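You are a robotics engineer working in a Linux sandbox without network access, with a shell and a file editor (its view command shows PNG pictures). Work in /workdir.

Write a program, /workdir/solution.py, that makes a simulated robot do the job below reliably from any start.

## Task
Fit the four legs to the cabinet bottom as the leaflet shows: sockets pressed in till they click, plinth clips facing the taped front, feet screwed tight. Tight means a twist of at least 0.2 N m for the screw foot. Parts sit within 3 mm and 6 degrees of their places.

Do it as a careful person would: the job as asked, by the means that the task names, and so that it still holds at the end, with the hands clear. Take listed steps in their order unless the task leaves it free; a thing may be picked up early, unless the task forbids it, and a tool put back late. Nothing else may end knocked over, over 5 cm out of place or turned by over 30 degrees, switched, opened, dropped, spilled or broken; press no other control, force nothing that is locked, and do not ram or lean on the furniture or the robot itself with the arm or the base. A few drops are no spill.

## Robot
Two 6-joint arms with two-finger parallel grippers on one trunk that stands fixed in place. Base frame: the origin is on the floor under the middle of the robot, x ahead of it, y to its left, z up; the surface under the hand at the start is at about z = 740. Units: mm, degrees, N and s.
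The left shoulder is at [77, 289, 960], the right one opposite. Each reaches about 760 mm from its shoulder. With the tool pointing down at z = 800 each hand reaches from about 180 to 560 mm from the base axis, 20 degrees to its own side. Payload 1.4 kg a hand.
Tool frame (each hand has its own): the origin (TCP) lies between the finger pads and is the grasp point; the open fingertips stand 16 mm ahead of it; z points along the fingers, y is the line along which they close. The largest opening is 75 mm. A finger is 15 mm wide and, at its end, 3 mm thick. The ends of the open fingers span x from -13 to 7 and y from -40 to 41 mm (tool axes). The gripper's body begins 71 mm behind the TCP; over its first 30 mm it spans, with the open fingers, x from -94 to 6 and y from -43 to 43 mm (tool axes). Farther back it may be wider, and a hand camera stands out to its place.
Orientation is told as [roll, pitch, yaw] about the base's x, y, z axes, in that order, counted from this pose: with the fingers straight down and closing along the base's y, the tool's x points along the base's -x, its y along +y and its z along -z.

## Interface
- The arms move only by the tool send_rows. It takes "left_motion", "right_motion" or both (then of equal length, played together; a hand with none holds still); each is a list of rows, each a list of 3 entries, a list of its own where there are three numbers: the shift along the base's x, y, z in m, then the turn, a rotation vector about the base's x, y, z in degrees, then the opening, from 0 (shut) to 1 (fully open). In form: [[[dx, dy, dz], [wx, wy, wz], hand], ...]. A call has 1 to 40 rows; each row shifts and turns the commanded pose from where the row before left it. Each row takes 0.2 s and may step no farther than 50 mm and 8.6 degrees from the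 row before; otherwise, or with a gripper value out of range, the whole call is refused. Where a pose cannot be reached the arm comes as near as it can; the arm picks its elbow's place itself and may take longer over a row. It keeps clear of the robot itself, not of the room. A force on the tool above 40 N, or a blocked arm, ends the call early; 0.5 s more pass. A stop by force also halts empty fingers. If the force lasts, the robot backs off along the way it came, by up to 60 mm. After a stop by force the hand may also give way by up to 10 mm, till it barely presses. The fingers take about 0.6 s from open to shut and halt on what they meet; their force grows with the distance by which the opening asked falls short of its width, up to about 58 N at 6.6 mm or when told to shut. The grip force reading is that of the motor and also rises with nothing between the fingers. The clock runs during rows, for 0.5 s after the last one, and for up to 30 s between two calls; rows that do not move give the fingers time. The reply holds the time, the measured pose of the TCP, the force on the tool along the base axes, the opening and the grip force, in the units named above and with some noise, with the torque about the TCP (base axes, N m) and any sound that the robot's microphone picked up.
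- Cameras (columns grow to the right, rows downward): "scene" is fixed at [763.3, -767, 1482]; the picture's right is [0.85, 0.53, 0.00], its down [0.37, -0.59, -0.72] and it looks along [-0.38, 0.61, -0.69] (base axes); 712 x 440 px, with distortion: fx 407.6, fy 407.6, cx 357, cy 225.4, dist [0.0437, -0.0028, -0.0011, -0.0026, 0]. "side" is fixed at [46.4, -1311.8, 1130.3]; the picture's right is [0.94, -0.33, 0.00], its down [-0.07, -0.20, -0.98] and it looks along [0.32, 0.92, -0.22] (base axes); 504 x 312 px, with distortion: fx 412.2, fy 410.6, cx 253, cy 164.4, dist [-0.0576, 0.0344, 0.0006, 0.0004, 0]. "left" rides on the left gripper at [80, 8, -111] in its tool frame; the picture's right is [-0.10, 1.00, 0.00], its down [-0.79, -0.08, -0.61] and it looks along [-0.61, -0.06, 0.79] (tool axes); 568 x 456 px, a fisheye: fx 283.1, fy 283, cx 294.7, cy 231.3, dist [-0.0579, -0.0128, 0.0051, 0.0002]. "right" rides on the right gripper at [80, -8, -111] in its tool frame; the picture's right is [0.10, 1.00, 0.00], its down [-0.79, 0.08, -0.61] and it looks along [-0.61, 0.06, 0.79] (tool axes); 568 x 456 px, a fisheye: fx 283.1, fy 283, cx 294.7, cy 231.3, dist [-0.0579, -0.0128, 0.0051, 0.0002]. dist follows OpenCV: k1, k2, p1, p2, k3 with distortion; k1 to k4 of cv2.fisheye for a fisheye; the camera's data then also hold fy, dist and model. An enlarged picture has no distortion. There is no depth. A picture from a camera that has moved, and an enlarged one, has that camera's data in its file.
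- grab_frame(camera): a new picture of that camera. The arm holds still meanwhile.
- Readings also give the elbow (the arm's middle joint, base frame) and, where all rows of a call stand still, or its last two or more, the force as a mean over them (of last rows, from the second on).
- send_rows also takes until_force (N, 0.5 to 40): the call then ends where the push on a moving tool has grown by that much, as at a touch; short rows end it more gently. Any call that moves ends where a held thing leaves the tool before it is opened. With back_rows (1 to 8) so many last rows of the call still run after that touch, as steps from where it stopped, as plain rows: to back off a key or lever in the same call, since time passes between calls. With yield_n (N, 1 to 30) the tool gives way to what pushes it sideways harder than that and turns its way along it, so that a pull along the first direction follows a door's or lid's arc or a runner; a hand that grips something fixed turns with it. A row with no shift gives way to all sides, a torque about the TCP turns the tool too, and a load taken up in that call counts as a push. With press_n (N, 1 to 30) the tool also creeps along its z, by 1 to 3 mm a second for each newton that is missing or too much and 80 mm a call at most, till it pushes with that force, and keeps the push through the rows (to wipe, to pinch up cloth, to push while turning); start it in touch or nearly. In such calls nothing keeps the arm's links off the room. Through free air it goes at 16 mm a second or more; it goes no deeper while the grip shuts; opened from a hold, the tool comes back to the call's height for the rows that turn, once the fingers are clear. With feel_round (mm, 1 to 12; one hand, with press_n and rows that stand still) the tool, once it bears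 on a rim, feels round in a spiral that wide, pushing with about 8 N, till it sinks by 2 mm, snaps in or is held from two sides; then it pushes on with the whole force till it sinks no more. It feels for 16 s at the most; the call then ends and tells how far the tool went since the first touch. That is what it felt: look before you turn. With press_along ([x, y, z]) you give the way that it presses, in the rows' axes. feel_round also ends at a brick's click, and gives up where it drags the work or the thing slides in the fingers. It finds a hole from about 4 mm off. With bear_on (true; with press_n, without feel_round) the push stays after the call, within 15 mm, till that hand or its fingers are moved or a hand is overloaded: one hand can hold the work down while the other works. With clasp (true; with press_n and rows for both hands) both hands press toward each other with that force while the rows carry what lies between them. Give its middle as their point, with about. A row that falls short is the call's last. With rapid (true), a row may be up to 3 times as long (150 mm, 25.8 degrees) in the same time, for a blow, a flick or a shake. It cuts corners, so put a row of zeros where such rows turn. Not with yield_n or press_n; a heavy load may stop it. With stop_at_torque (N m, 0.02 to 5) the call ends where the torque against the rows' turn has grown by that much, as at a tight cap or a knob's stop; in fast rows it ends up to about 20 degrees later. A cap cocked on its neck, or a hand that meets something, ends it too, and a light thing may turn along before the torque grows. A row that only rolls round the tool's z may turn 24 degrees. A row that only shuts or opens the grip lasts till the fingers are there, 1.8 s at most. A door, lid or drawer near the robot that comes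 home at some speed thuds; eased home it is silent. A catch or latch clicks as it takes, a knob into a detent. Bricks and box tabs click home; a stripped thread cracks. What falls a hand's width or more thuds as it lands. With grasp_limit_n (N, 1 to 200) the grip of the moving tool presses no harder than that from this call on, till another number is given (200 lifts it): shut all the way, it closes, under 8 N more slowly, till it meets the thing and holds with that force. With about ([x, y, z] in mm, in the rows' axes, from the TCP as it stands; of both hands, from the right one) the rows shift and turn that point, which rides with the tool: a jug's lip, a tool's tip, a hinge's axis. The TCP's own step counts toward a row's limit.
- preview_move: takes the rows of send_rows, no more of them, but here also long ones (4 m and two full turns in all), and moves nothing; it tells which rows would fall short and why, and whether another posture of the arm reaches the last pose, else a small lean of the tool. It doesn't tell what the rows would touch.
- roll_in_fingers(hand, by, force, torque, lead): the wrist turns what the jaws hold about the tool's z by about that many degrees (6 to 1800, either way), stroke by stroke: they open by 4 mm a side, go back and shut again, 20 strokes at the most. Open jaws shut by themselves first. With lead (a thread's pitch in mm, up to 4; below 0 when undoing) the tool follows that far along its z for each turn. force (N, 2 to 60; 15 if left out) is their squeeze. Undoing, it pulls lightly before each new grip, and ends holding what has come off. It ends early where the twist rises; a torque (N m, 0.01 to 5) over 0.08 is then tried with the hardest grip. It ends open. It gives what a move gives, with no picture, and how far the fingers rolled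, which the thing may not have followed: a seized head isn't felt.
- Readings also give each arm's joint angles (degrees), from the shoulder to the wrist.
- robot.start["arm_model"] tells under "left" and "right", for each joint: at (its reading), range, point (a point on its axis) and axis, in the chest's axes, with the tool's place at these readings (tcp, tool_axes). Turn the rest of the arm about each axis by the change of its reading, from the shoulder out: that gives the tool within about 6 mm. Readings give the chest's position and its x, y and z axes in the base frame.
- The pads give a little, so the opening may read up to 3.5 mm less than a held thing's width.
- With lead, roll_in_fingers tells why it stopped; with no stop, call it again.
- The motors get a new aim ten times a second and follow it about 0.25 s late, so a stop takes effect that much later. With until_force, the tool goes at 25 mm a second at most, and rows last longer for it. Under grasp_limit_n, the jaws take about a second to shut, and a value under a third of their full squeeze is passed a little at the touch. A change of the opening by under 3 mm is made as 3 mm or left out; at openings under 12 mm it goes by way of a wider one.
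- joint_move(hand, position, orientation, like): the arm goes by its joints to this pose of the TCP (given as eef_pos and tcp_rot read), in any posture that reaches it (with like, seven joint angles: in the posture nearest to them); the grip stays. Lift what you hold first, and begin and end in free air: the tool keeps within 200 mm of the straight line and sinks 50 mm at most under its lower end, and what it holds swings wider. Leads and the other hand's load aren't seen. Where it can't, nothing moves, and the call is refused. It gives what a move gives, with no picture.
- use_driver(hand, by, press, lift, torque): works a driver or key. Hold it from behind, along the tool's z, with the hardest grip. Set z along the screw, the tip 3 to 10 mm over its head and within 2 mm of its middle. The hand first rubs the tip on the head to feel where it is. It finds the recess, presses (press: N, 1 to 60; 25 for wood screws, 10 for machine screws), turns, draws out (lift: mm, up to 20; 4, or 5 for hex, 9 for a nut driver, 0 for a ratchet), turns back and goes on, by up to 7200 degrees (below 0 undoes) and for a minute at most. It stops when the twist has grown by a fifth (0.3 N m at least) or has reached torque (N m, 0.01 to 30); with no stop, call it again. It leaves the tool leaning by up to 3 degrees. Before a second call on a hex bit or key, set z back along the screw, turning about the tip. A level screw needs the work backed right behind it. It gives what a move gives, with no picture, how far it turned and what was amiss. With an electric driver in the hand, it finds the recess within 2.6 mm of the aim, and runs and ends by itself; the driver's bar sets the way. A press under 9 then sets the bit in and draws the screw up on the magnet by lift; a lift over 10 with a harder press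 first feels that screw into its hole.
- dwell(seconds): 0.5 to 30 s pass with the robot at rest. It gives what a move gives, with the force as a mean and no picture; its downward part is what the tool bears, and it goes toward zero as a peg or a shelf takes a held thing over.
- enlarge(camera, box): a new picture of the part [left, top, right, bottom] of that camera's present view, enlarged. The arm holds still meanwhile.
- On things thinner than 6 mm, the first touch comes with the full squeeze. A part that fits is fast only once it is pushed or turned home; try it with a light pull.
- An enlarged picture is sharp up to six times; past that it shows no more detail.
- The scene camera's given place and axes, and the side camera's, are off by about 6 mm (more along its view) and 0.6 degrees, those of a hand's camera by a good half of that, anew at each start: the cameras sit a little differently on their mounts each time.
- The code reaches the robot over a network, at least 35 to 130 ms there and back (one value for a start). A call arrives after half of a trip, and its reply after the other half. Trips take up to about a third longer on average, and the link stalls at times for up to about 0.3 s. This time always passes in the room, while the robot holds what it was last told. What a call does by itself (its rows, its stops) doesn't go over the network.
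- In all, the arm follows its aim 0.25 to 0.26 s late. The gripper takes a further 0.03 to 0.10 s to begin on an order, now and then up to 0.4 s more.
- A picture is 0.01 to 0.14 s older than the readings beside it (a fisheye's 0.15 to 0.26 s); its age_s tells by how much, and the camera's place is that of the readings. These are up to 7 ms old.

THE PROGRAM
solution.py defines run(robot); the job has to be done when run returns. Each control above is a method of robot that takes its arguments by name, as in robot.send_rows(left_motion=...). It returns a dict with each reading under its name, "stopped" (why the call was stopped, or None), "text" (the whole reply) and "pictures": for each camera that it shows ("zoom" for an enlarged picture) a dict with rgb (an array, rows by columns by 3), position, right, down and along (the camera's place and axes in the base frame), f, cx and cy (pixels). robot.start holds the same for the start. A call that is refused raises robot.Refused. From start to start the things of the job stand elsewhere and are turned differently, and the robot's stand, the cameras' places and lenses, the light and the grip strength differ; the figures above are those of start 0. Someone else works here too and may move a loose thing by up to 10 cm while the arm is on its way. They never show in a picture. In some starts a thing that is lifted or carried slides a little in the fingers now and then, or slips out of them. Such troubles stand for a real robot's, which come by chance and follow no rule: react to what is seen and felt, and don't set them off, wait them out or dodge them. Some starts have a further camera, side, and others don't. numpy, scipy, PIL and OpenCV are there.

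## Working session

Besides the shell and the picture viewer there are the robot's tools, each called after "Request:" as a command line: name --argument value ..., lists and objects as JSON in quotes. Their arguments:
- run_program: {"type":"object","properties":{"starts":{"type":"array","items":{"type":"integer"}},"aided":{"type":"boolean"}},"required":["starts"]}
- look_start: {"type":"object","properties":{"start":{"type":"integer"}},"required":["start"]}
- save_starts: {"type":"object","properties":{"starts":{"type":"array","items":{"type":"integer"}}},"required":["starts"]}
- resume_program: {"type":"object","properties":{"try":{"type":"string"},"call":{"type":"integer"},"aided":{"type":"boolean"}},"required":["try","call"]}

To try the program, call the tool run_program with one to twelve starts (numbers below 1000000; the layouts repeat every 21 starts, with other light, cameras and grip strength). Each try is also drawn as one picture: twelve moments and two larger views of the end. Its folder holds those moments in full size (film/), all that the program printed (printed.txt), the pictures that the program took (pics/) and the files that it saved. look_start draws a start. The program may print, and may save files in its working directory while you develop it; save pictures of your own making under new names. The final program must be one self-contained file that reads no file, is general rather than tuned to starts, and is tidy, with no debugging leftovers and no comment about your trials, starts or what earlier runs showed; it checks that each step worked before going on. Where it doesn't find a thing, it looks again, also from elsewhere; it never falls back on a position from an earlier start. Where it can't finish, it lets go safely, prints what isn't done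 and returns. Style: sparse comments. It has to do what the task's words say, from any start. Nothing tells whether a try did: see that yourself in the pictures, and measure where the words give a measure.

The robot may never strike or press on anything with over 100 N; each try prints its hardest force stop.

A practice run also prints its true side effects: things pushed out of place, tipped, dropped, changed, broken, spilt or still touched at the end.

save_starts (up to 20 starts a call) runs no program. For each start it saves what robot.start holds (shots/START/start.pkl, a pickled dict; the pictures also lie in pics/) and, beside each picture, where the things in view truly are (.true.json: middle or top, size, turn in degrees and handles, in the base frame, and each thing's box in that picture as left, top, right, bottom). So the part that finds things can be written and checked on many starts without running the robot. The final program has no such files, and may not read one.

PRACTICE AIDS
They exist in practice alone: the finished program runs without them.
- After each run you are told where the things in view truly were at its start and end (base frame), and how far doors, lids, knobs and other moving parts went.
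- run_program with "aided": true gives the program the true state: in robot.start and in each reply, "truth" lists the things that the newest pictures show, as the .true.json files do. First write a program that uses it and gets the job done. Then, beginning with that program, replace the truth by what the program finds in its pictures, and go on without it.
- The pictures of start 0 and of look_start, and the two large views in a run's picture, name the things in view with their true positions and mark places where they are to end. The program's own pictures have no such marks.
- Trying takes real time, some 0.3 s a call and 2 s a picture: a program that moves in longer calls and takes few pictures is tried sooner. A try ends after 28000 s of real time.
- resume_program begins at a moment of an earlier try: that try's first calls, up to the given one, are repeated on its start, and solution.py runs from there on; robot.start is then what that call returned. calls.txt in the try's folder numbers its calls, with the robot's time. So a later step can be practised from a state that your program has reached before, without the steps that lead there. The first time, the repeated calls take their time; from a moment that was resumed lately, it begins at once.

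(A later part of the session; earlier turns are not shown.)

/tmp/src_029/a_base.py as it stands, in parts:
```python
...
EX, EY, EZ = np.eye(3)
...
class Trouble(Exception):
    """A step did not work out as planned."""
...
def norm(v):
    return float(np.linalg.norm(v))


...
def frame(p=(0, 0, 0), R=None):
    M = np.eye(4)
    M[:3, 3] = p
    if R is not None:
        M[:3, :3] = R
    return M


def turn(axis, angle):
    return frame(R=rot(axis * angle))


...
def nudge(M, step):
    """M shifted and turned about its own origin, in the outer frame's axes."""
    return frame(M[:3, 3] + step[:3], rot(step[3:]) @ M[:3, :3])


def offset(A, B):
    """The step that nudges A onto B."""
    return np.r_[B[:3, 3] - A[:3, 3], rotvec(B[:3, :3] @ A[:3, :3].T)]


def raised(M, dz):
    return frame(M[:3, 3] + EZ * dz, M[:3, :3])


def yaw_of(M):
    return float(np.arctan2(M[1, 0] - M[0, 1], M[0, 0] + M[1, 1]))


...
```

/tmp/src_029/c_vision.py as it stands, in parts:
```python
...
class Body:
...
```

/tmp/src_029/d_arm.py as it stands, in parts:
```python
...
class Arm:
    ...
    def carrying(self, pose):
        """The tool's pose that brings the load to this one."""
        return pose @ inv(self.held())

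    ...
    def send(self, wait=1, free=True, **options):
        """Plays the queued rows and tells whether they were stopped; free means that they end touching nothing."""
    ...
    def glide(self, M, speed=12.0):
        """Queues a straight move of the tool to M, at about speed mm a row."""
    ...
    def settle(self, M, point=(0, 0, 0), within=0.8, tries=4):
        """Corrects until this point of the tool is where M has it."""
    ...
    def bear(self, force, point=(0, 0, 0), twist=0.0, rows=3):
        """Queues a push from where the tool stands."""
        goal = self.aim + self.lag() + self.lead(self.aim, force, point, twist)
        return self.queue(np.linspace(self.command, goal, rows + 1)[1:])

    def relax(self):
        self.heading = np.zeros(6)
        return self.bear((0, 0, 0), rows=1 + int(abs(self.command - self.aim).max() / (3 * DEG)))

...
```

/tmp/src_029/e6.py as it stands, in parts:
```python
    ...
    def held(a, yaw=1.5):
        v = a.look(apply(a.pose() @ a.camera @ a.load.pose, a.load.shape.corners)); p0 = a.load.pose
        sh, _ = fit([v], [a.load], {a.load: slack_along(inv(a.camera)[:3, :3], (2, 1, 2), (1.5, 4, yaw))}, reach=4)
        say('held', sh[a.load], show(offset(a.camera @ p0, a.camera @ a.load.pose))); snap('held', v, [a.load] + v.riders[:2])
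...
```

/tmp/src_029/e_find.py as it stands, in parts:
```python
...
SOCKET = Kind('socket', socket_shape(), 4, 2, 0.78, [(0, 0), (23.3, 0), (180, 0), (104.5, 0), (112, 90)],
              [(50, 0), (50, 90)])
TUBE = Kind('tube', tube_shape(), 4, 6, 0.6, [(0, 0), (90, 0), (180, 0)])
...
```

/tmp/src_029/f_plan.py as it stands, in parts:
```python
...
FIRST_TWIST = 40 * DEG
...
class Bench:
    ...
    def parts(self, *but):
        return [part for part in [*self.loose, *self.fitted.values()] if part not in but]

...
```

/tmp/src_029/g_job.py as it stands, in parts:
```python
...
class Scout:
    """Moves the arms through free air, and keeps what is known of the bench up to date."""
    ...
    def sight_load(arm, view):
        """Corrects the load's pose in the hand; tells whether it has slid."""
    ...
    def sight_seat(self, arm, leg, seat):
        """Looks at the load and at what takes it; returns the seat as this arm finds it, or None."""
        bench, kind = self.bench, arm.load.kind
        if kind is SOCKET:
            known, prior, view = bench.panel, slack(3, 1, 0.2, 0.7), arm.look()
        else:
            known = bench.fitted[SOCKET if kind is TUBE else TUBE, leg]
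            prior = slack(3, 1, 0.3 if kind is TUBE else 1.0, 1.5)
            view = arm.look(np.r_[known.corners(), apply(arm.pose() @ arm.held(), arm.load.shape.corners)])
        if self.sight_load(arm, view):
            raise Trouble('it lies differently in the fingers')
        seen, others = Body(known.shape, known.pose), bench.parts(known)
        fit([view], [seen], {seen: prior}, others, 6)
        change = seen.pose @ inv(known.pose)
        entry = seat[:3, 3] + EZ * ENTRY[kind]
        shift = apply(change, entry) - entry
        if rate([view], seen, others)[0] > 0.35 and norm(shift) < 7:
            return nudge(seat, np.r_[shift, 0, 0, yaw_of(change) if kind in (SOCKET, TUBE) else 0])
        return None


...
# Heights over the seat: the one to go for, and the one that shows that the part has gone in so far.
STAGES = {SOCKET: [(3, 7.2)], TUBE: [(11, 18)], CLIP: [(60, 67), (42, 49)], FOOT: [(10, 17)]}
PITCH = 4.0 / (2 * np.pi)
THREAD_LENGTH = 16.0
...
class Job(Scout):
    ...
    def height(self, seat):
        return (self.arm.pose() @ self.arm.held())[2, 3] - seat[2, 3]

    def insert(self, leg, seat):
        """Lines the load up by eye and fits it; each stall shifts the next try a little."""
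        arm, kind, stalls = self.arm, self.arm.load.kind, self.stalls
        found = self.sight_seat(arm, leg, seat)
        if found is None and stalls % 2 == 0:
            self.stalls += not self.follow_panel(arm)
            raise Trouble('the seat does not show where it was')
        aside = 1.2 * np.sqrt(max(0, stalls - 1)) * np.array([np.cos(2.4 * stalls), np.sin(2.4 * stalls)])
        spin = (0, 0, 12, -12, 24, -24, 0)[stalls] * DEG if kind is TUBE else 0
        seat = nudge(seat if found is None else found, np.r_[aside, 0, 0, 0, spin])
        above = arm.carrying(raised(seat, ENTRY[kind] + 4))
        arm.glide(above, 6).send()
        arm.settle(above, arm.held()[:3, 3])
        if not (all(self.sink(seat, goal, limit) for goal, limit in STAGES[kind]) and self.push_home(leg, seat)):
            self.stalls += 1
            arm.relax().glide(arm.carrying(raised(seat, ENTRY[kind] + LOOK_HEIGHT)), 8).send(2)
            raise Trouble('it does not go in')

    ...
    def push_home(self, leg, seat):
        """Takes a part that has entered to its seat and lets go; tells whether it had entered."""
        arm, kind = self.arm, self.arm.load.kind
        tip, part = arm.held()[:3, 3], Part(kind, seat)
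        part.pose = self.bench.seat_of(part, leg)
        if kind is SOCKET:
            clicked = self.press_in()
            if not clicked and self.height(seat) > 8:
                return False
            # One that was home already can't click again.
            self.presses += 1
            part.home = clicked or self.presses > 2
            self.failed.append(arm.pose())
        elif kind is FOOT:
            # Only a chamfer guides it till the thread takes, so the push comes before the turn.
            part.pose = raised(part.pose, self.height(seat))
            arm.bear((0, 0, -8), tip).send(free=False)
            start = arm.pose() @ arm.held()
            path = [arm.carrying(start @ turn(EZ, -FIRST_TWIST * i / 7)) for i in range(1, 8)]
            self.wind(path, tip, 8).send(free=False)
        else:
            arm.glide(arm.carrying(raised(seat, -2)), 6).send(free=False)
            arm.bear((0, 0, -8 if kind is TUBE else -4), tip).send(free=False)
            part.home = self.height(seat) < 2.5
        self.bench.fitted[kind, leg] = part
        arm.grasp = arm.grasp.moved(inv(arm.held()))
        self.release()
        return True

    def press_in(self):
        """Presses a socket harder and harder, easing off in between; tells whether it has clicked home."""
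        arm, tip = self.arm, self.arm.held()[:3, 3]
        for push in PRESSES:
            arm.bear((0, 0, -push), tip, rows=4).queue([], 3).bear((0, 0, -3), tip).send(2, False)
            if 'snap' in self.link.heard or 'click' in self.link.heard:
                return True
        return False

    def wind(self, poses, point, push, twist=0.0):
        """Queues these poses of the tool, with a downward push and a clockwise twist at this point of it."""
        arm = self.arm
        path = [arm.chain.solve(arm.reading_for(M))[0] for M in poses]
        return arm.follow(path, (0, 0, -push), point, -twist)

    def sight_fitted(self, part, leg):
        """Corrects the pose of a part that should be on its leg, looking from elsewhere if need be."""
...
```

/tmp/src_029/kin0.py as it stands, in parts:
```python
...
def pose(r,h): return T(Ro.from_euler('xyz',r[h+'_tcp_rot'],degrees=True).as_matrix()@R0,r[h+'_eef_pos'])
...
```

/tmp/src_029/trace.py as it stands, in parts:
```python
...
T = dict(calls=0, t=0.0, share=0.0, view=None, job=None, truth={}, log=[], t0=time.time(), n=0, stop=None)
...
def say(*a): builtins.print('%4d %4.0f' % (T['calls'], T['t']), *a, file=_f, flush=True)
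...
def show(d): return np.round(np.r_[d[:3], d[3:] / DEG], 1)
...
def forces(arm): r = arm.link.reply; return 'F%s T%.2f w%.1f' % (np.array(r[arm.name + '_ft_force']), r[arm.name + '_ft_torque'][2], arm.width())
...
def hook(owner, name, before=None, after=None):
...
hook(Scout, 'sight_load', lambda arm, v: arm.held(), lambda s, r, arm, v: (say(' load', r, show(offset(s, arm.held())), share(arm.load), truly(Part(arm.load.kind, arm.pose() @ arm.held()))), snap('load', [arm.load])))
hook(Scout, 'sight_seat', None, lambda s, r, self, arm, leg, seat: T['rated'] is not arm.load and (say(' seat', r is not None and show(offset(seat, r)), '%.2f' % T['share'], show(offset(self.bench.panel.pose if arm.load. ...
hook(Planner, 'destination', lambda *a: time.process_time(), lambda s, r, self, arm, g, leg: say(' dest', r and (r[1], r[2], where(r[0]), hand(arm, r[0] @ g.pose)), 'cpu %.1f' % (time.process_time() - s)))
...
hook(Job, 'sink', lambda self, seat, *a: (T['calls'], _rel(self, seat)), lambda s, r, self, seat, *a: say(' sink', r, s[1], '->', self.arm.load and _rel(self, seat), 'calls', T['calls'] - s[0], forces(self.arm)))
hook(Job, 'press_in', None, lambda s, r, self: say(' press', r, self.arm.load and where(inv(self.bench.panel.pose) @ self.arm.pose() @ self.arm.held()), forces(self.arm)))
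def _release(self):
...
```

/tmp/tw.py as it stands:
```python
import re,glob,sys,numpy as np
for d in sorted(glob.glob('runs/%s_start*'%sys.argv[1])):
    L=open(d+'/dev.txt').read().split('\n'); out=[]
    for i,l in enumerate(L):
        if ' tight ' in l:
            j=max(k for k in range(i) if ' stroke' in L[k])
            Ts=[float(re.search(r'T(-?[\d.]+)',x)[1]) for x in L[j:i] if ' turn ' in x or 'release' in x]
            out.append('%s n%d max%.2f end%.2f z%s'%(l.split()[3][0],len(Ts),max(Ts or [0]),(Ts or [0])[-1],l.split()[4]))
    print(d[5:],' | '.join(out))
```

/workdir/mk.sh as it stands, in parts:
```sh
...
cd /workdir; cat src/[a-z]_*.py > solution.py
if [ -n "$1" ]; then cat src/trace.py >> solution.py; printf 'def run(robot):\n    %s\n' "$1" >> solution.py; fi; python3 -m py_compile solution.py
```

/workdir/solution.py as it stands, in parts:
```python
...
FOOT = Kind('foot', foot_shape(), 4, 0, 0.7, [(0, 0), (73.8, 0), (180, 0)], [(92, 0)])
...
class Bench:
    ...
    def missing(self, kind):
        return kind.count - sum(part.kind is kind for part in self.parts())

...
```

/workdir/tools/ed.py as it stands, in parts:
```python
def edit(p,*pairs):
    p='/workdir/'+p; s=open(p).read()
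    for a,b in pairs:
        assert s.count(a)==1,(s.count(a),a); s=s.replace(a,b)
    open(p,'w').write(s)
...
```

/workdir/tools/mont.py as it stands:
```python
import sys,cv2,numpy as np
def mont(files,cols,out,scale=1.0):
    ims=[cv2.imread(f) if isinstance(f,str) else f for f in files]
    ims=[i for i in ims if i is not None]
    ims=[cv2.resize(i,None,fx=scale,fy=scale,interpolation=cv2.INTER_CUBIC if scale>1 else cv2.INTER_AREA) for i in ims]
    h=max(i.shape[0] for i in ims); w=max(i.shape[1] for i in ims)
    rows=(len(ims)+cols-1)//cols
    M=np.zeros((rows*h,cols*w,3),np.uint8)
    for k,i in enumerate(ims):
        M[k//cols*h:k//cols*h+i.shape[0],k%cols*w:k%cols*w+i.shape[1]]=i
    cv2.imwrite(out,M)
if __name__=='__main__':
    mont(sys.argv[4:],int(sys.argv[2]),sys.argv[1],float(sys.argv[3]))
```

```bash
cd /workdir; cut -c1-200 runs/030_start20/dev.txt; ls runs/030_start20/*.jpg
```

```text
 262    0 == foot (92, -104) real 982
 262    0  choose (523.6 -384.0 747.5 y8.6 l0.5) r(521 -384 787 h-6 t35 r-0 room137) w57 cpu 0.7
 264  516  loose [-1.6  0.7  2.1  0.1 -0.2  0.6] 0.88 
 264  516  choose (522.0 -383.2 749.5 y9.2 l0.3) r(520 -383 789 h-6 t35 r-0 room136) w57 cpu 0.2
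 266  519  reach True [-0.3 -1.2  0.1 -0.1 -0.2 -0.2]
 267  521  squeeze True F[ 0.2 -0.3  1.7] T-0.03 w56.3
 268  522  dest (True, True, '(546.2 -91.9 840.0 y47.5 l0.0)', 'r(544 -93 879 h32 t35 r0 room66)') cpu 0.0
 270  526  load False [ 0.4  0.4 -0.5  0.1  0.3  0.7] 0.89 
 270  526  seat [-0.   1.4  0.3  0.   0.   0. ] 0.91 [ 0.   1.5  0.3  0.1 -0.  -0.1]
 270  526 ASIDE (3.5, 0)
 274  532   down [ 0.7  0.1 15.7  0.2  0.3 -0. ] F[3.  1.5 4.5] T-0.03 w56.2
 275  533   push [-0.1 -0.6 14.3 -0.1  0.8 -0.3] F[3.2 0.9 7.4] T0.01 w56.2
 276  535   twist [ -0.4   0.5  13.7  -0.5   0.7 -40. ] F[-0.7 -2.8  7. ] T0.16 w56.2
 277  537   relax [  1.    1.   16.5  -0.6   0.2 -40.1] F[1.1 0.9 0.1] T0.06 w56.2
 278  537  load False [ 0.4 -0.1 -0.4  0.6  0.7  0.6] 0.90 
 278  537   BOTH relaxed tube [-0.3  1.1  1.  -0.7  0.9  0.2] foot-on-tube [-0.5 -0.6 16. ] lean 0.3
 279  538   pull [  1.3   0.9  19.7  -0.6   0.2 -40.1] F[-0.3 -1.  -3.8] T0.00 w56.2
 280  539   pull [  1.4   1.   24.2  -0.7   0.3 -40.1] F[ 0.2  0.  -2.5] T-0.03 w56.2
 281  540   pull [  1.4   1.1  28.7  -0.7   0.3 -40.1] F[ 0.4  0.  -1.1] T0.02 w56.2
 282  542   pull [  1.4   1.1  33.6  -0.6   0.3 -40.1] F[ 1.   0.5 -1.9] T-0.01 w56.2
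 283  542  load False [ 0.3  0.  -0.   0.3  0.7  0.5] 0.87 
 283  542   BOTH pulled tube [ 1.2  0.9  3.  -0.8 -0.3  0.1] foot-on-tube [ 0.2  0.5 30.8] lean 1.5
 284  544 ASIDE (0, 3.5)
 290  553   down [18.3 15.3 30.8  2.4 -3.8  0.5] F[-1.3  0.9 15.3] T-0.06 w56.2
 291  555    ! stopped in row 4 (right hand): the arm was blocked; the commanded pose is now the measured 
 291  555   push [36.8 28.1 35.2  4.9 -6.2  0.4] F[ 1.4 -0.1  0.5] T0.01 w56.0
 292  558   twist [ 40.1   4.2  30.2   3.6  -5.  -40.4] F[ 2.5 -2.   9.7] T0.17 w56.0
 293  559   relax [ 41.9   2.3  32.4   4.1  -5.3 -40.7] F[1.  1.2 2.3] T-0.01 w56.0
 294  559  load True [ 4.3 -0.5 -8.   1.1  7.2  0.3] 0.73 
 294  559   BOTH relaxed tube [ 4.2  6.2  0.9 -0.2  1.8 -0. ] foot-on-tube [15.8 20.3 35.8] lean 2.6
 295  560   pull [ 37.8  -0.6  31.8   3.6  -4.3 -40.9] F[-1.5  1.1 -0.3] T-0.01 w56.0
 296  561   pull [ 33.6  -2.5  31.8   3.   -3.3 -40.8] F[ 2.1  0.3 -0.3] T0.00 w56.0
 297  563   pull [ 33.   -2.8  34.7   2.8  -3.1 -40.8] F[-0.5 -0.8 -1.9] T0.00 w56.0
 298  564   pull [ 31.4  -3.5  35.5   2.5  -2.9 -40.8] F[ 0.6 -0.8 -1.6] T-0.01 w56.0
 299  564  load True [ 3.7 -0.3 -7.1  1.2  6.9  0. ] 0.74 
 299  564   BOTH pulled tube [-4.9  0.8 10.3  0.4 -2.1 -0. ] foot-on-tube [18.9 27.  27.6] lean 5.7
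 300  567 ASIDE (-3.5, 0)
 306  574   down [ 0.1  2.3 18.9  0.4 -1.   0.2] F[ 0.  -0.4  1.7] T0.00 w56.0
 307  576   push [-9.3 -2.2  1.4 -0.8  1.6  0.3] F[-7.3 -2.   4.4] T-0.08 w56.0
 308  578   twist [ -8.7 -15.5  -0.5  -4.3   0.7 -39.8] F[-0.6 -2.7  6.7] T0.07 w56.0
 309  579   relax [ -6.7 -16.2   3.6  -4.5   0.4 -39.8] F[-1.2 -1.4 -0.7] T0.01 w56.0
 310  579  load True [ 3.3 -0.3 -8.5  1.   5.9  0. ] 0.71 
 310  579   BOTH relaxed tube [-0.4 -0.   0.9  3.4  0.8 -0.1] foot-on-tube [ -0.8 -17.3   8.7] lean 10.2
 311  581   pull [ -8.4 -17.5   8.3  -4.9   0.6 -39.8] F[-0.1 -0.3 -1.8] T-0.05 w55.9
 312  582   pull [ -7.2 -16.6  14.9  -4.8   0.5 -39.8] F[-0.7 -1.8 -2.9] T-0.03 w55.9
 313  583   pull [ -6.9 -16.5  16.3  -4.7   0.5 -39.8] F[-5.7 -3.  -2.3] T0.01 w55.9
 314  584   pull [ -7.1 -16.6  20.7  -4.7   0.5 -39.8] F[6.3 3.5 0.8] T0.02 w55.9
 315  584  load True [ 4.  -0.4 -9.7  0.5  6.1 -0.2] 0.73 
 315  584   BOTH pulled tube [ 2.5 -1.2  2.6  2.1  0.9  0. ] foot-on-tube [ -2.9 -21.7  24.3] lean 9.5
 317  589   undone [ -3.7 -15.5  11.2  -3.8   1.1  11.5] F[-2.1 -0.5 -1.1] T-0.01 w55.9
 318  591   lifted [ -5.  -16.6  23.9  -4.1   1.2  11.6] F[-6.8 -2.1 -2.4] T-0.06 w55.9
 319  591  load True [ 3.6 -0.1 -8.1  0.3  4.3  0.2] 0.62 
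 319  591   BOTH lifted tube [-1.8 -1.8  3.6  3.6  2.8  0.1] foot-on-tube [  2.7 -18.   26. ] lean 10.9
 320  593 ASIDE (0, 0)
 323  597   down [ 1.8  2.1 11.   0.4 -0.3  0.2] F[0.2 0.5 0.5] T-0.07 w55.9
 324  598   push [-6.1 -0.8 -2.7 -0.4  1.9  0.5] F[4.9 2.2 5.8] T-0.03 w55.9
 325  601   twist [-36.4 -14.7 -36.5  -6.7   7.4 -38.4] F[-7.8 -5.2  1.1] T0.09 w55.7
 326  602   relax [-36.1 -14.9 -35.6  -6.7   7.3 -38.3] F[ 4.5  1.5 -0.4] T0.05 w55.7
 327  602  load True [ 14.8  -2.7 -26.5   2.   45.3  -3.2] 0.77 
 327  602   BOTH relaxed tube [ 0.1  0.2  0.9 -0.1  0.  -0. ] foot-on-tube [-22.  -58.6 -19. ] lean 54.4
 328  604   pull [-35.3 -15.  -31.6  -6.7   7.1 -38.3] F[ 0.8  0.4 -1.1] T-0.01 w55.8
 329  605   pull [-36.1 -15.2 -26.   -6.7   7.2 -38.3] F[-7.  -4.9 -1.9] T0.03 w55.8
 330  606   pull [-34.5 -14.5 -21.6  -6.6   7.1 -38.3] F[ 0.6  0.9 -1.4] T0.04 w55.8
 331  607   pull [-35.3 -14.7 -19.3  -6.7   7.2 -38.2] F[ 0.9  0.2 -0.7] T0.01 w55.7
 332  607  load True [ 15.1  -2.9 -26.9   2.6  46.1  -3.7] 0.79 
 332  607   BOTH pulled tube [ 0.1 -1.  -0.   0.4  0.  -0. ] foot-on-tube [-23.5 -57.4  -1.5] lean 55.4
 334  612   undone [-31.4 -12.  -30.8  -2.1   8.4  13.2] F[-2.4 -0.8 -0.7] T-0.01 w55.7
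 335  614   lifted [-31.  -11.1 -20.3  -2.    8.4  13.5] F[ 0.5  0.3 -1.9] T-0.04 w55.7
 336  614  load True [ 15.1  -2.7 -26.6   2.6  45.4  -3.2] 0.76 
 336  614   BOTH lifted tube [ 0.1 -0.1 -0.   0.2  0.1 -0. ] foot-on-tube [  0.9 -55.5  -3.6] lean 53.1
 341  625  release (55.3 -394.0 -6.8 y6.0 l0.5) F[-0.5  0.7  2.6] T-0.02 w55.5
 343  631 >>> Not done: foot at (-92, -104), foot at (92, -104), foot at (-92, 104), foot at (92, 104)
 343  631 END real 1334
runs/030_start20/s0264_loose.jpg
runs/030_start20/s0270_load.jpg
runs/030_start20/s0278_both.jpg
runs/030_start20/s0278_load.jpg
runs/030_start20/s0283_both.jpg
runs/030_start20/s0283_load.jpg
runs/030_start20/s0294_both.jpg
runs/030_start20/s0294_load.jpg
runs/030_start20/s0299_both.jpg
runs/030_start20/s0299_load.jpg
runs/030_start20/s0310_both.jpg
runs/030_start20/s0310_load.jpg
runs/030_start20/s0315_both.jpg
runs/030_start20/s0315_load.jpg
runs/030_start20/s0319_both.jpg
runs/030_start20/s0319_load.jpg
runs/030_start20/s0327_both.jpg
runs/030_start20/s0327_load.jpg
runs/030_start20/s0332_both.jpg
runs/030_start20/s0332_load.jpg
runs/030_start20/s0336_both.jpg
runs/030_start20/s0336_load.jpg
```

```bash
cd /workdir && python3 tools/mont.py /tmp/m.png 4 0.6 runs/030_start20/s0278_both.jpg runs/030_start20/s0283_both.jpg runs/030_start20/s0294_both.jpg runs/030_start20/s0299_both.jpg runs/030_start20/s0310_both.jpg runs/030_start20/s0315_both.jpg runs/030_start20/s0319_both.jpg runs/030_start20/s0327_both.jpg; ls runs/030_start20/film | head -30
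```

```text
00_0s.png
01_30s.png
02_60s.png
03_98s.png
04_128s.png
05_160s.png
06_208s.png
07_260s.png
08_323s.png
09_420s.png
10_519s.png
11_631s.png
```

View /tmp/m.png

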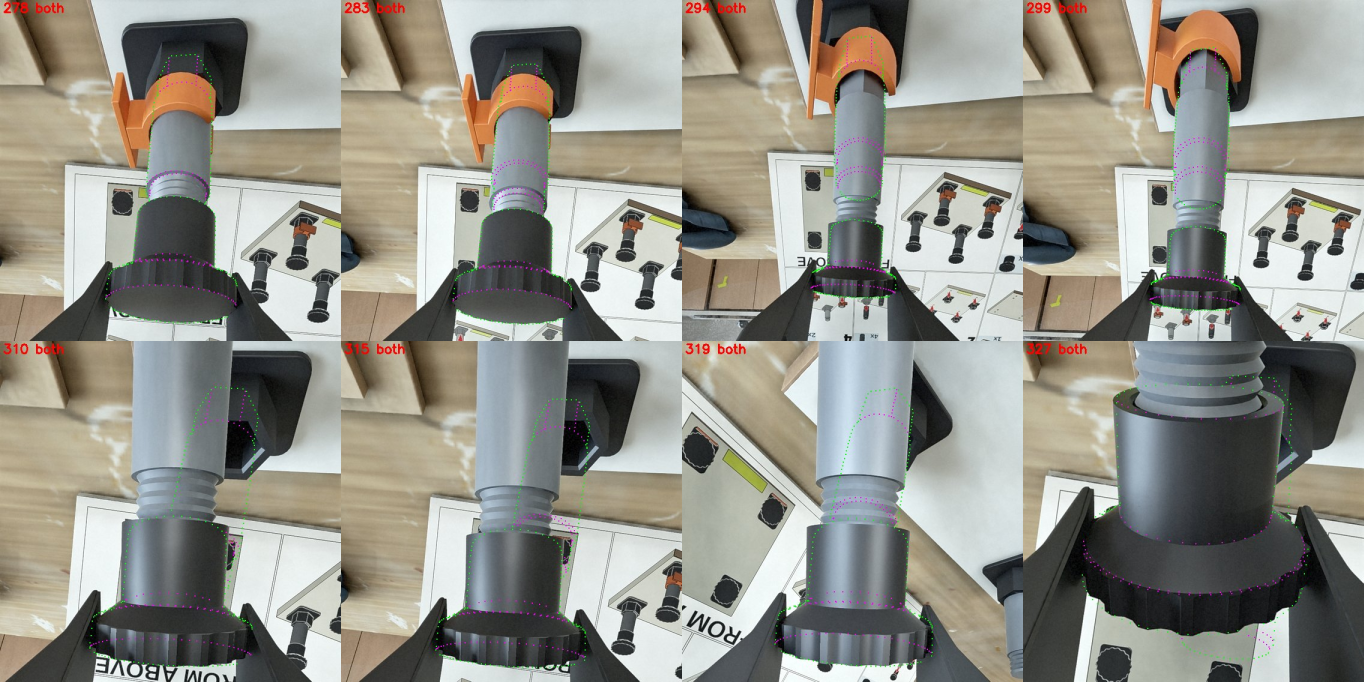

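```bash
cd /workdir
python3 - <<'E'
import sys; sys.path.insert(0,'tools')
from ed import edit
edit('src/g_job.py',
('''        """Looks at the load and at what takes it; returns the seat as this arm finds it, or None."""
''','''        """Looks at the load and at what takes it: (whether the load has slid, the seat as it shows or None)."""
'''),
('''        if self.sight_load(arm, view):
            raise Trouble('it lies differently in the fingers')
        seen, others = Body(known.shape, known.pose), bench.parts(known)
''','''        slid = self.sight_load(arm, view)
        seen, others = Body(known.shape, known.pose), bench.parts(known)
'''),
('''            return nudge(seat, np.r_[shift, 0, 0, yaw_of(change) if kind in (SOCKET, TUBE) else 0])
        return None
''','''            return slid, nudge(seat, np.r_[shift, 0, 0, yaw_of(change) if kind in (SOCKET, TUBE) else 0])
        return slid, None
'''),
('FOOT: [(10, 17)]}','FOOT: [(10, 19)]}'),
('''        found = self.sight_seat(arm, leg, seat)
        if found is None and stalls % 2 == 0:
''','''        slid, found = self.sight_seat(arm, leg, seat)
        if slid:
            raise Trouble('it lies differently in the fingers')
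        if found is None and stalls % 2 == 0:
'''),
('''            # Only a chamfer guides it till the thread takes, so the push comes before the turn.
            part.pose = raised(part.pose, self.height(seat))
            arm.bear((0, 0, -8), tip).send(free=False)
            start = arm.pose() @ arm.held()
            path = [arm.carrying(start @ turn(EZ, -FIRST_TWIST * i / 7)) for i in range(1, 8)]
            self.wind(path, tip, 8).send(free=False)
''','''            if not self.start_thread(leg, seat):
                return False
            part.pose = raised(part.pose, self.height(seat))
'''),
('''    def wind(self, poses, point, push, twist=0.0):
''','''    def start_thread(self, leg, seat):
        """Turns a foot into its thread, shifting it over while it rests on the rim; tells whether it shows to be in."""
        arm, tip, nominal = self.arm, self.arm.held()[:3, 3], seat
        for doubt in range(4):
            arm.bear((0, 0, -8), tip).send(free=False)
            start = arm.pose() @ arm.held()
            path = [arm.carrying(start @ turn(EZ, -FIRST_TWIST * i / 7)) for i in range(1, 8)]
            self.wind(path, tip, 8).send(free=False)
            arm.relax().send(2, False)
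            found = self.sight_seat(arm, leg, nominal)[1]
            seat = seat if found is None else found
            miss = offset(seat, arm.pose() @ arm.held())
            if norm(miss[:2]) < 1.8 + 0.5 * doubt and miss[2] < THREAD_LENGTH + 1.2 + 0.3 * doubt:
                return True
            if norm(miss[:2]) > 9:
                break
            centred = arm.carrying(frame(seat[:3, 3] + EZ * (THREAD_LENGTH + 1), start[:3, :3]))
            arm.glide(centred, 3).send(free=False)
            arm.settle(centred, tip, tries=2)
        return False

    def wind(self, poses, point, push, twist=0.0):
'''))
E
grep -n "nominal" src/g_job.py
```

```text
549:        arm, tip, nominal = self.arm, self.arm.held()[:3, 3], seat
556:            found = self.sight_seat(arm, leg, nominal)[1]
```

```bash
cd /workdir && python3 - <<'E'
import sys; sys.path.insert(0,'tools')
from ed import edit, between
edit('src/g_job.py',
('''        arm, tip, nominal = self.arm, self.arm.held()[:3, 3], seat
''','''        arm, tip = self.arm, self.arm.held()[:3, 3]
'''),
('''            found = self.sight_seat(arm, leg, nominal)[1]
            seat = seat if found is None else found
            miss = offset(seat, arm.pose() @ arm.held())
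''','''            found = self.sight_seat(arm, leg, seat)[1]
            found = seat if found is None else found
            miss = offset(found, arm.pose() @ arm.held())
'''),
('frame(seat[:3, 3] + EZ * (THREAD_LENGTH + 1)','frame(found[:3, 3] + EZ * (THREAD_LENGTH + 1)'),
('if not self.start_thread(leg, seat):','if not self.start_thread(leg, part.pose):'))
s=open('src/trace.py').read()
s=s.replace("T['rated'] is not arm.load and (say(' seat', r is not None and show(offset(seat, r)), '%.2f' % T['share'],","r and (say(' seat', r[1] is not None and show(offset(seat, r[1])), '%.2f' % T['share'],")
s=s.replace("hook(Job, 'press_in'","def _joint(s, r, self, arm, leg, seat):\n    if r and T.get('threading'): say(' JOINT', r[0], r[1] is not None and show(offset(r[1], arm.pose() @ arm.held())), forces(arm))\nhook(Scout, 'sight_seat', None, _joint)\nhook(Job, 'start_thread', lambda *a: T.update(threading=1), lambda s, r, *a: (T.pop('threading'), say(' thread', r)))\nhook(Job, 'press_in'")
open('src/trace.py','w').write(s)
E
cat > /tmp/exp_rim.py <<'E'

ASIDES = [(4.8, 0), (0, 5.2), (-5, 0), (0, -5.5)]
_ss, _inspect = Scout.sight_seat, Job.inspect
def ss(self, arm, leg, seat):
    slid, found = _ss(self, arm, leg, seat)
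    if not T.get('threading') and not slid and found is not None and ASIDES:
        a = ASIDES.pop(0); say('ASIDE', a); found = nudge(found, np.r_[a, 0, 0, 0, 0])
    return slid, found
Scout.sight_seat = ss
def insp(self, part, leg):
    self.sight_fitted(part, leg); part.home = True
    if not self.bench.missing(FOOT) and not self.bench.loose: raise Enough
    return True
Job.inspect = insp
E
./mk.sh 'traced(robot, "/workdir/runs/029_start20/state0262.pkl")'; cat /tmp/exp_rim.py >> solution.py; python3 -m py_compile solution.py; sed -n '/def start_thread/,/def wind/p' src/g_job.py
```

```text
    def start_thread(self, leg, seat):
        """Turns a foot into its thread, shifting it over while it rests on the rim; tells whether it shows to be in."""
        arm, tip = self.arm, self.arm.held()[:3, 3]
        for doubt in range(4):
            arm.bear((0, 0, -8), tip).send(free=False)
            start = arm.pose() @ arm.held()
            path = [arm.carrying(start @ turn(EZ, -FIRST_TWIST * i / 7)) for i in range(1, 8)]
            self.wind(path, tip, 8).send(free=False)
            arm.relax().send(2, False)
            found = self.sight_seat(arm, leg, seat)[1]
            found = seat if found is None else found
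            miss = offset(found, arm.pose() @ arm.held())
            if norm(miss[:2]) < 1.8 + 0.5 * doubt and miss[2] < THREAD_LENGTH + 1.2 + 0.3 * doubt:
                return True
            if norm(miss[:2]) > 9:
                break
            centred = arm.carrying(frame(found[:3, 3] + EZ * (THREAD_LENGTH + 1), start[:3, :3]))
            arm.glide(centred, 3).send(free=False)
            arm.settle(centred, tip, tries=2)
        return False

    def wind(self, poses, point, push, twist=0.0):
```

Request:
resume_program --try "029_start20" --call 262

```text
start 20: the program ran to its end; ended at 645 s after 82 calls; force stops 0; side effects: none; picture: runs/031_start20/film.png
truly, at the start (base frame, mm): bottom panel middle [468.0, -2.0, 749.0], turned 4.0 degrees; leg tube middle [315.0, -294.0, 797.0], turned 52.0 degrees; leg tube middle [277.0, -214.0, 788.0], turned 164.0 degrees; leg tube middle [622.0, -343.0, 788.0], turned 26.0 degrees; leg tube middle [634.0, -280.0, 788.0], turned 37.0 degrees; plinth clip middle [335.0, 367.0, 759.0], turned 128.0 degrees; plinth clip middle [345.0, 285.0, 759.0], turned -94.0 degrees; leg socket middle [580.0, 383.0, 767.0], turned 42.0 degrees; leg socket middle [529.0, 286.0, 770.0], turned -42.0 degrees; leg socket middle [446.0, 373.0, 770.0], turned -94.0 degrees; leg socket middle [439.0, 278.0, 770.0], turned -94.0 degrees; screw foot middle [341.0, -360.0, 771.0], turned 0.0 degrees; screw foot middle [436.0, -464.0, 764.0], turned -177.0 degrees; screw foot middle [433.0, -354.0, 771.0], turned 23.0 degrees; screw foot middle [534.0, -391.0, 771.0], turned -90.0 degrees; leg board middle [435.0, -310.0, 749.0], turned -90.0 degrees
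truly, at the end (base frame, mm): bottom panel middle [463.0, 1.0, 749.0], turned 2.0 degrees; leg tube middle [559.0, -99.0, 810.0], turned 1.0 degrees; leg tube middle [551.0, 109.0, 810.0], turned -120.0 degrees; leg tube middle [376.0, -106.0, 810.0], turned 0.0 degrees; leg tube middle [367.0, 102.0, 810.0], turned 120.0 degrees; plinth clip middle [559.0, -104.0, 795.0], turned 4.0 degrees; plinth clip middle [376.0, -112.0, 796.0], turned 5.0 degrees; leg socket middle [559.0, -99.0, 767.0], turned 2.0 degrees; leg socket middle [367.0, 102.0, 767.0], turned 2.0 degrees; leg socket middle [551.0, 109.0, 767.0], turned -178.0 degrees; leg socket middle [376.0, -106.0, 767.0], turned -178.0 degrees; screw foot middle [367.0, 102.0, 878.0], turned 23.0 degrees; screw foot middle [551.0, 109.0, 878.0], turned -52.0 degrees; screw foot middle [375.0, -106.0, 878.0], turned 38.0 degrees; screw foot middle [559.0, -99.0, 878.0], turned -89.0 degrees; leg board middle [435.0, -310.0, 749.0], turned -90.0 degrees
All four legs are fitted.
```

```bash
cd /workdir; grep -E 'ASIDE|JOINT|thread|sink|fitted|>>>|seat|!|TRACE' runs/031_start20/dev.txt | cut -c1-200
```

```text
 271  526  seat [-0.3  1.4  0.5  0.   0.   0. ] 0.90 [-0.2  1.6  0.5  0.1 -0.  -0.1]
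 271  526 ASIDE (4.8, 0)
 277  534  sink True [-0.4  0.1 19.4 -0.3 -0.1 -0. ] -> [ 1.   1.2 18.   0.3 -0.4  0.2] calls 1 F[0.7 1.1 3.7] T-0.02 w56.2
 281  539  seat [-0.5  2.2  0.4  0.   0.   0. ] 0.85 [-0.6  1.2  0.4 -0.5  0.1  0.1]
 281  539  JOINT False [ -0.9   0.1  16.4  -0.5  -0.3 -40.1] F[ 0.1 -0.9 -1.1] T0.05 w56.2
 281  539  thread True
 283  542  fitted True [-0.8  1.2 16.9 -0.1  0.4  0.1] 0.87 
 290  559  seat [-0.9  0.   0.5  0.   0.   0. ] 0.81 [-0.9  1.   0.5  0.6  0.  -0.2]
 290  559 ASIDE (0, 5.2)
 295  566  sink True [-0.1 -0.2 22.9 -0.1 -0.4 -0.4] -> [ 0.5  3.1 17.7  0.8 -0.8  0.5] calls 1 F[-0.7  0.   2. ] T-0.05 w55.1
 299  571  seat [-2.8  2.2  0.2  0.   0.   0. ] 0.83 [-2.4  2.5  0.2  0.2 -0.3  0.4]
 299  571  JOINT False [  4.1   4.1  18.3   1.3  -1.4 -39.9] F[ 2.   1.8 -0.2] T0.00 w55.2
 306  581  seat [-1.6  0.8 -0.2  0.   0.   0. ] 0.84 [-1.4  1.1 -0.2  0.2 -0.1  0.4]
 306  581  JOINT False [ -0.6  -0.5  16.    0.7  -0.4 -39.4] F[-0.4 -0.3 -0.2] T-0.04 w55.1
 306  581  thread True
 308  584  fitted True [-1.5  0.1 16.5  0.1  0.1  1.2] 0.83 
 316  600  seat [0.8 0.7 0.9 0.  0.  0. ] 0.84 [ 0.7  1.1  0.9  0.3  0.  -0. ]
 316  600 ASIDE (-5, 0)
 318  603  sink True [-0.5  0.5 21.3 -0.1  0.3 -0. ] -> [ 3.5  0.1 17.4  0.1 -1.1 -0.5] calls 1 F[1.2 0.9 5.3] T0.00 w56.6
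 322  608  seat [0.9 1.  0.2 0.  0.  0. ] 0.89 [ 0.3  0.2  0.2 -0.5  0.4 -0. ]
 322  608  JOINT False [ -1.1  -0.2  16.6  -0.8  -0.1 -39.4] F[-2.5 -1.2 -0.2] T0.09 w56.6
 322  608  thread True
 324  611  fitted True [ 0.1  0.5 17.  -0.   0.2 -0.4] 0.82 
 334  628  seat [-0.2  0.4  0.8  0.   0.   0. ] 0.86 [-0.4  0.6  0.8  0.1  0.1  0.2]
 334  628 ASIDE (0, -5.5)
 337  632  sink True [ 0.3 -0.6 22.1  0.2  0.2  0.2] -> [ 1.   2.8 17.6  0.7 -0.3 -0.1] calls 1 F[0.2 0.1 4.2] T0.06 w56.6
 341  637  seat [-0.1 -0.1  0.4  0.   0.   0. ] 0.78 [ 0.3  0.7  0.4  0.5 -0.2 -0.7]
 341  637  JOINT False [ -0.9  -0.6  16.8   0.3   0.1 -36.8] F[ 1.1  0.9 -0.9] T0.04 w56.6
 341  637  thread True
 343  640  fitted True [-0.2  0.2 16.7 -0.4  0.2  1. ] 0.87 
 344  645 >>> All four legs are fitted.
```

```bash
cd /workdir && python3 /tmp/tw.py 029 | tail -14; sed -n '/== socket (92, -104)/,/== socket (92, 104)/p' runs/029_start20/dev.txt | head -40| cut -c1-190; echo; sed -n '/== tube (-92, -104)/,/== tube/p' runs/029_start70/dev.txt | head -50 | cut -c1-190
```

```text
029_start20 T n48 max0.64 end0.64 z0.0 | F n1 max0.02 end0.02 z16.0 | T n49 max0.69 end0.69 z0.1 | T n42 max0.53 end0.53 z0.3
029_start62 T n57 max0.70 end0.70 z0.0 | T n46 max0.70 end0.70 z0.1 | T n39 max0.56 end0.56 z0.2 | T n43 max0.55 end0.55 z0.2
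029_start63 T n48 max0.70 end0.70 z0.0 | T n40 max0.64 end0.64 z0.2 | T n42 max0.56 end0.56 z0.0 | T n37 max0.66 end0.66 z0.2
029_start64 T n59 max0.58 end0.58 z0.1 | T n42 max0.68 end0.68 z0.2 | T n33 max0.58 end0.58 z0.2 | T n40 max0.63 end0.63 z0.1
029_start65 T n51 max0.71 end0.71 z0.0 | T n46 max0.79 end0.79 z0.2 | T n36 max0.65 end0.65 z0.0 | T n52 max0.56 end0.56 z0.0
029_start68 T n61 max0.67 end0.67 z0.0 | T n40 max0.76 end0.76 z0.1 | T n39 max0.60 end0.60 z0.0 | T n45 max0.63 end0.63 z0.0
029_start70 T n58 max0.57 end0.57 z0.2 | T n55 max0.61 end0.61 z0.0 | T n37 max0.60 end0.60 z0.2 | T n35 max0.65 end0.65 z0.0
029_start71 T n55 max0.67 end0.67 z0.1 | T n41 max0.72 end0.72 z0.2 | T n34 max0.57 end0.57 z0.2 | T n42 max0.63 end0.63 z0.2
029_start73 T n43 max0.63 end0.63 z0.2 | T n44 max0.60 end0.60 z0.2 | T n44 max0.62 end0.62 z0.0 | T n38 max0.57 end0.57 z0.2
029_start76 T n63 max0.62 end0.62 z0.0 | T n51 max0.81 end0.81 z0.0 | T n35 max0.66 end0.66 z0.2 | T n42 max0.58 end0.58 z0.2
029_start78 T n53 max0.58 end0.58 z0.1 | T n49 max0.63 end0.63 z0.2 | T n44 max0.58 end0.58 z0.2 | T n45 max0.58 end0.58 z0.2
029_start82 T n37 max0.58 end0.58 z0.2 | T n40 max0.63 end0.63 z0.2 | T n42 max0.60 end0.60 z0.0 | T n39 max0.53 end0.53 z0.2
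  73  147 == socket (92, -104) real 428
  73  147  choose (565.4 389.4 758.7 y41.8 l24.1) l(570 394 779 h14 t28 r-11 room66) w38 cpu 0.1
  75  152  loose [-1.4 -1.1  2.   0.3 -1.  -0. ] 0.87 
  75  152  choose (564.0 388.3 760.7 y41.7 l23.1) l(569 393 781 h14 t29 r-11 room72) w38 cpu 0.0
  78  157  reach True [-1.2 -1.2 -1.8 -0.2  0.4  0.2]
  79  158  squeeze True F[-0.4  0.6  2. ] T-0.03 w37.2
  80  160  dest (True, True, '(553.4 -92.9 758.0 y4.0 l0.0)', 'l(552 -92 776 h-26 t50 r0 room32)') cpu 0.0
  82  165  load False [ 0.1  0.2 -0.  -0.4  0.8  0.4] 0.77 
  82  165  seat [0.6 2.5 0.5 0.  0.  0.2] 0.94 [ 0.4  2.2  0.4 -0.1  0.1  0.2]
  87  172    ! stopped in row 4 (left hand): the arm was blocked; the commanded pose is now the measured  
  88  180    ! stopped in row 34 (left hand): the arm was blocked; the commanded pose is now the measured 
  88  180  sink False [ 0.3 -0.2 13.8 -0.2  0.2 -0.2] -> [  1.4 -19.2  18.6  -2.9  -2.2  -2.5] calls 3 F[ 1.3 -1.4  0.2] T0.02 w37.2
  89  182 >>> socket at (92, -104): it does not go in.
  89  182  dest (True, True, '(553.4 -92.9 758.0 y4.0 l0.0)', 'l(552 -92 776 h-26 t51 r-1 room35)') cpu 0.0
  91  184  load False [ 1.2 -0.1  2.6  0.1 -2.1 -0.4] 0.77 
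  91  184  seat [-1.   0.3  0.1  0.   0.  -0.2] 0.95 [-0.7  0.5  0.  -0.1  0.1 -0.2]
  95  196  sink False [-0.6 -0.3 15.3 -0.3 -0.2 -0.2] -> [ -3.1 -14.1   8.2  -1.7  -0.9  -1.4] calls 3 F[ 3.7 -4.6  9.7] T-0.06 w37.2
  96  199 >>> socket at (92, -104): it does not go in.
  96  199  dest (True, True, '(553.4 -92.9 758.0 y4.0 l0.0)', 'l(551 -92 779 h-26 t49 r-0 room29)') cpu 0.0
  98  200  load False [-0.6 -0.1  1.3  0.1 -0.8 -0.2] 0.69 
  98  200  seat [-0.2  0.9  0.1  0.   0.   0.1] 0.95 [-0.4  0.7  0.  -0.1  0.   0.1]
 101  204  sink True [ 0.2 -0.7 14.4  0.  -0.1 -0.2] -> [-1.3  1.6  3.   0.4  0.2  0. ] calls 2 F[-2.3  1.2  7.3] T-0.09 w37.2
 102  208    ! None snap
 102  208  press True (92.2 -102.7 -0.8 y0.3 l0.3) F[-9.9  8.   1.9] T-0.07 w37.2
 102  208  release (92.2 -102.7 -0.8 y0.3 l0.3) F[-9.9  8.   1.9] T-0.07 w37.2
 104  211  fitted True [ 0.5  1.3  1.5 -0.1  0.   0.1] 0.95 
 104  211 == socket (92, 104) real 611

 217  427 == tube (-92, -104) real 1087
 217  427  choose (753.5 -258.5 756.4 y-163.0 l89.0) r(689 -257 760 h-1 t44 r0 room31) w32 cpu 0.6
 219  432  loose [-96.3   3.6  -0.5   1.4  -0.5 179.9] 0.88 
 219  432  choose (657.2 -254.9 755.9 y17.1 l89.9) r(699 -256 759 h-2 t45 r-0 room25) w32 cpu 0.6
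 223  440  reach True [-1.3 -0.  -2.3 -0.   0.5 -0.1]
 224  442  squeeze True F[1.3 0.8 1.5] T-0.02 w30.7
 225  443  dest None cpu 0.6
 230  450  release (252.4 105.1 -2.1 y105.2 l89.9) F[2.9 0.3 1. ] T0.01 w30.7
 231  454 >>> tube at (-92, -104): it has to be taken anew.
 231  454  choose (657.2 -254.3 756.2 y17.4 l90.2) r(699 -255 759 h-1 t45 r-0 room24) w32 cpu 0.7
 233  456  loose [ 1.9  0.   0.   2.2 -0.4 -0.1] 0.89 
 233  456  choose (659.1 -254.3 756.2 y19.5 l89.8) r(701 -255 759 h-2 t45 r-0 room23) w32 cpu 0.6
 235  460  reach True [ 0.2 -0.3 -0.7 -0.   0.1 -0.2]
 236  462  squeeze True F[-0.5  0.4  0.1] T0.04 w30.7
 237  463  dest (False, np.True_, '(530.5 37.8 774.0 y98.1 l90.0)', 'r(540 80 776 h77 t45 r-0 room21)') cpu 0.6
 239  469  load False [-0.2  0.   0.6  0.2  0.2 -0.5] 0.92 
 241  472  release (-44.6 -11.4 15.5 y-174.2 l89.6) F[-2.5 -2.5  1.2] T-0.01 w30.7
 242  475  choose (530.5 37.8 774.0 y98.1 l90.0) l(544 98 779 h77 t-35 r0 room14) w32 cpu 0.1
 245  485  loose [ 0.9  5.1 -0.5 10.2 45.6 -0.2] 0.89 
 245  485  choose (531.4 42.9 773.5 y144.7 l90.4) l(545 103 778 h77 t-35 r0 room13) w32 cpu 0.1
 247  489  reach True [ 1.4 -0.7  0.7 -0.1 -0.2 -0.5]
 248  491  squeeze True F[-2.5 -0.3  1.3] T0.00 w30.7
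 249  492  dest (True, True, '(437.3 83.0 762.0 y32.0 l0.0)', 'l(435 84 824 h-36 t55 r0 room64)') cpu 0.0
 251  497  load False [ 1.   0.1  1.2  0.3 -1.   0.3] 0.70 
 251  497  seat [-0.1 -0.1  0.1  0.   0.  -0.1] 0.95 [-0.  -0.1  0.1  0.  -0.1 -0.1]
 257  506  sink True [ 1.4 -0.9 28.8  0.  -0.2  0.3] -> [-0.2 -0.2 10.   0.2 -0.1 -0.3] calls 1 F[-1.4  1.   3. ] T0.04 w30.7
 259  509  release (-92.5 -105.4 1.3 y119.8 l0.0) F[-1.4  0.8  7.8] T0.00 w30.7
 261  513  fitted True [-1.2  0.4 -1.3  2.5  3.1 -4.6] 0.76 
 261  513 == clip (92, -104) real 1287
 261  513  choose (449.4 259.9 747.8 y-85.2 l0.6) l(447 260 767 h-15 t36 r0 room75) w41 cpu 0.1
 263  517  loose [ 2.  -0.1  0.4  0.2 -0.5 -0.1] 0.90 
 263  517  choose (451.4 259.8 748.2 y-85.3 l1.2) l(449 260 768 h-15 t36 r1 room75) w41 cpu 0.0
 264  519  reach True [-1.7 -0.4 -0.2  0.2  0.2 -0.1]
 265  520  squeeze True F[0.9 0.2 1.6] T0.01 w41.0
 266  522  dest (True, True, '(443.7 -100.9 785.5 y-88.0 l0.0)', 'l(440 -100 804 h-18 t35 r0 room68)') cpu 0.0
 268  526  load False [-0.2  0.2 -0.6  0.4  0.8 -0.2] 0.91 
 268  526  seat [-0.   0.3  0.6  0.   0.   0. ] 0.86 [-0.8  0.3  0.6  0.   0.5 -0.3]
 271  531  sink True [-0.4  0.5 76.1  0.3  0.1 -0.6] -> [-0.1 -1.3 62.  -0.3  0.2  0. ] calls 1 F[-1.2  1.7 -0.2] T0.01 w41.0
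 272  533  sink True [-0.1 -1.3 62.  -0.3  0.2  0. ] -> [ 0.3  0.1 44.4 -0.3 -0.4  0.2] calls 1 F[0.4 1.  1.2] T0.04 w41.0
 274  537  release (93.1 -104.5 27.0 y-0.2 l0.5) F[ 1.4 -1.4  5.8] T-0.02 w41.0
 276  540  fitted True [ 0.9 -0.6  0.7 -0.1 -1.2  0.3] 0.87 
 276  540 == clip (-92, -104) real 1357
 276  540  choose (441.5 354.9 748.7 y-85.4 l0.6) l(438 356 768 h-15 t15 r1 room118) w41 cpu 0.0
 278  546  loose [ 1.8 -0.5 -0.1 -0.4 -0.4  0.1] 0.90 
 278  546  choose (443.3 354.4 748.6 y-85.3 l0.9) l(440 355 768 h-15 t16 r0 room118) w41 cpu 0.0
 281  551  reach True [ 0.1  0.8  0.3 -0.1  0.3 -0.2]
 282  553  squeeze True F[0.8 0.  2.1] T0.02 w41.0
 283  554  dest (True, True, '(437.3 83.0 785.5 y-88.0 l0.0)', 'l(435 84 805 h-18 t15 r0 room102)') cpu 0.0
 285  558  load False [ 0.1  0.4  0.1 -0.5 -0.6 -0.7] 0.94 
 285  558  seat [0.8 0.3 0.1 0.  0.  0. ] 0.86 [0.5 0.5 0.1 0.1 0.1 0.1]
```

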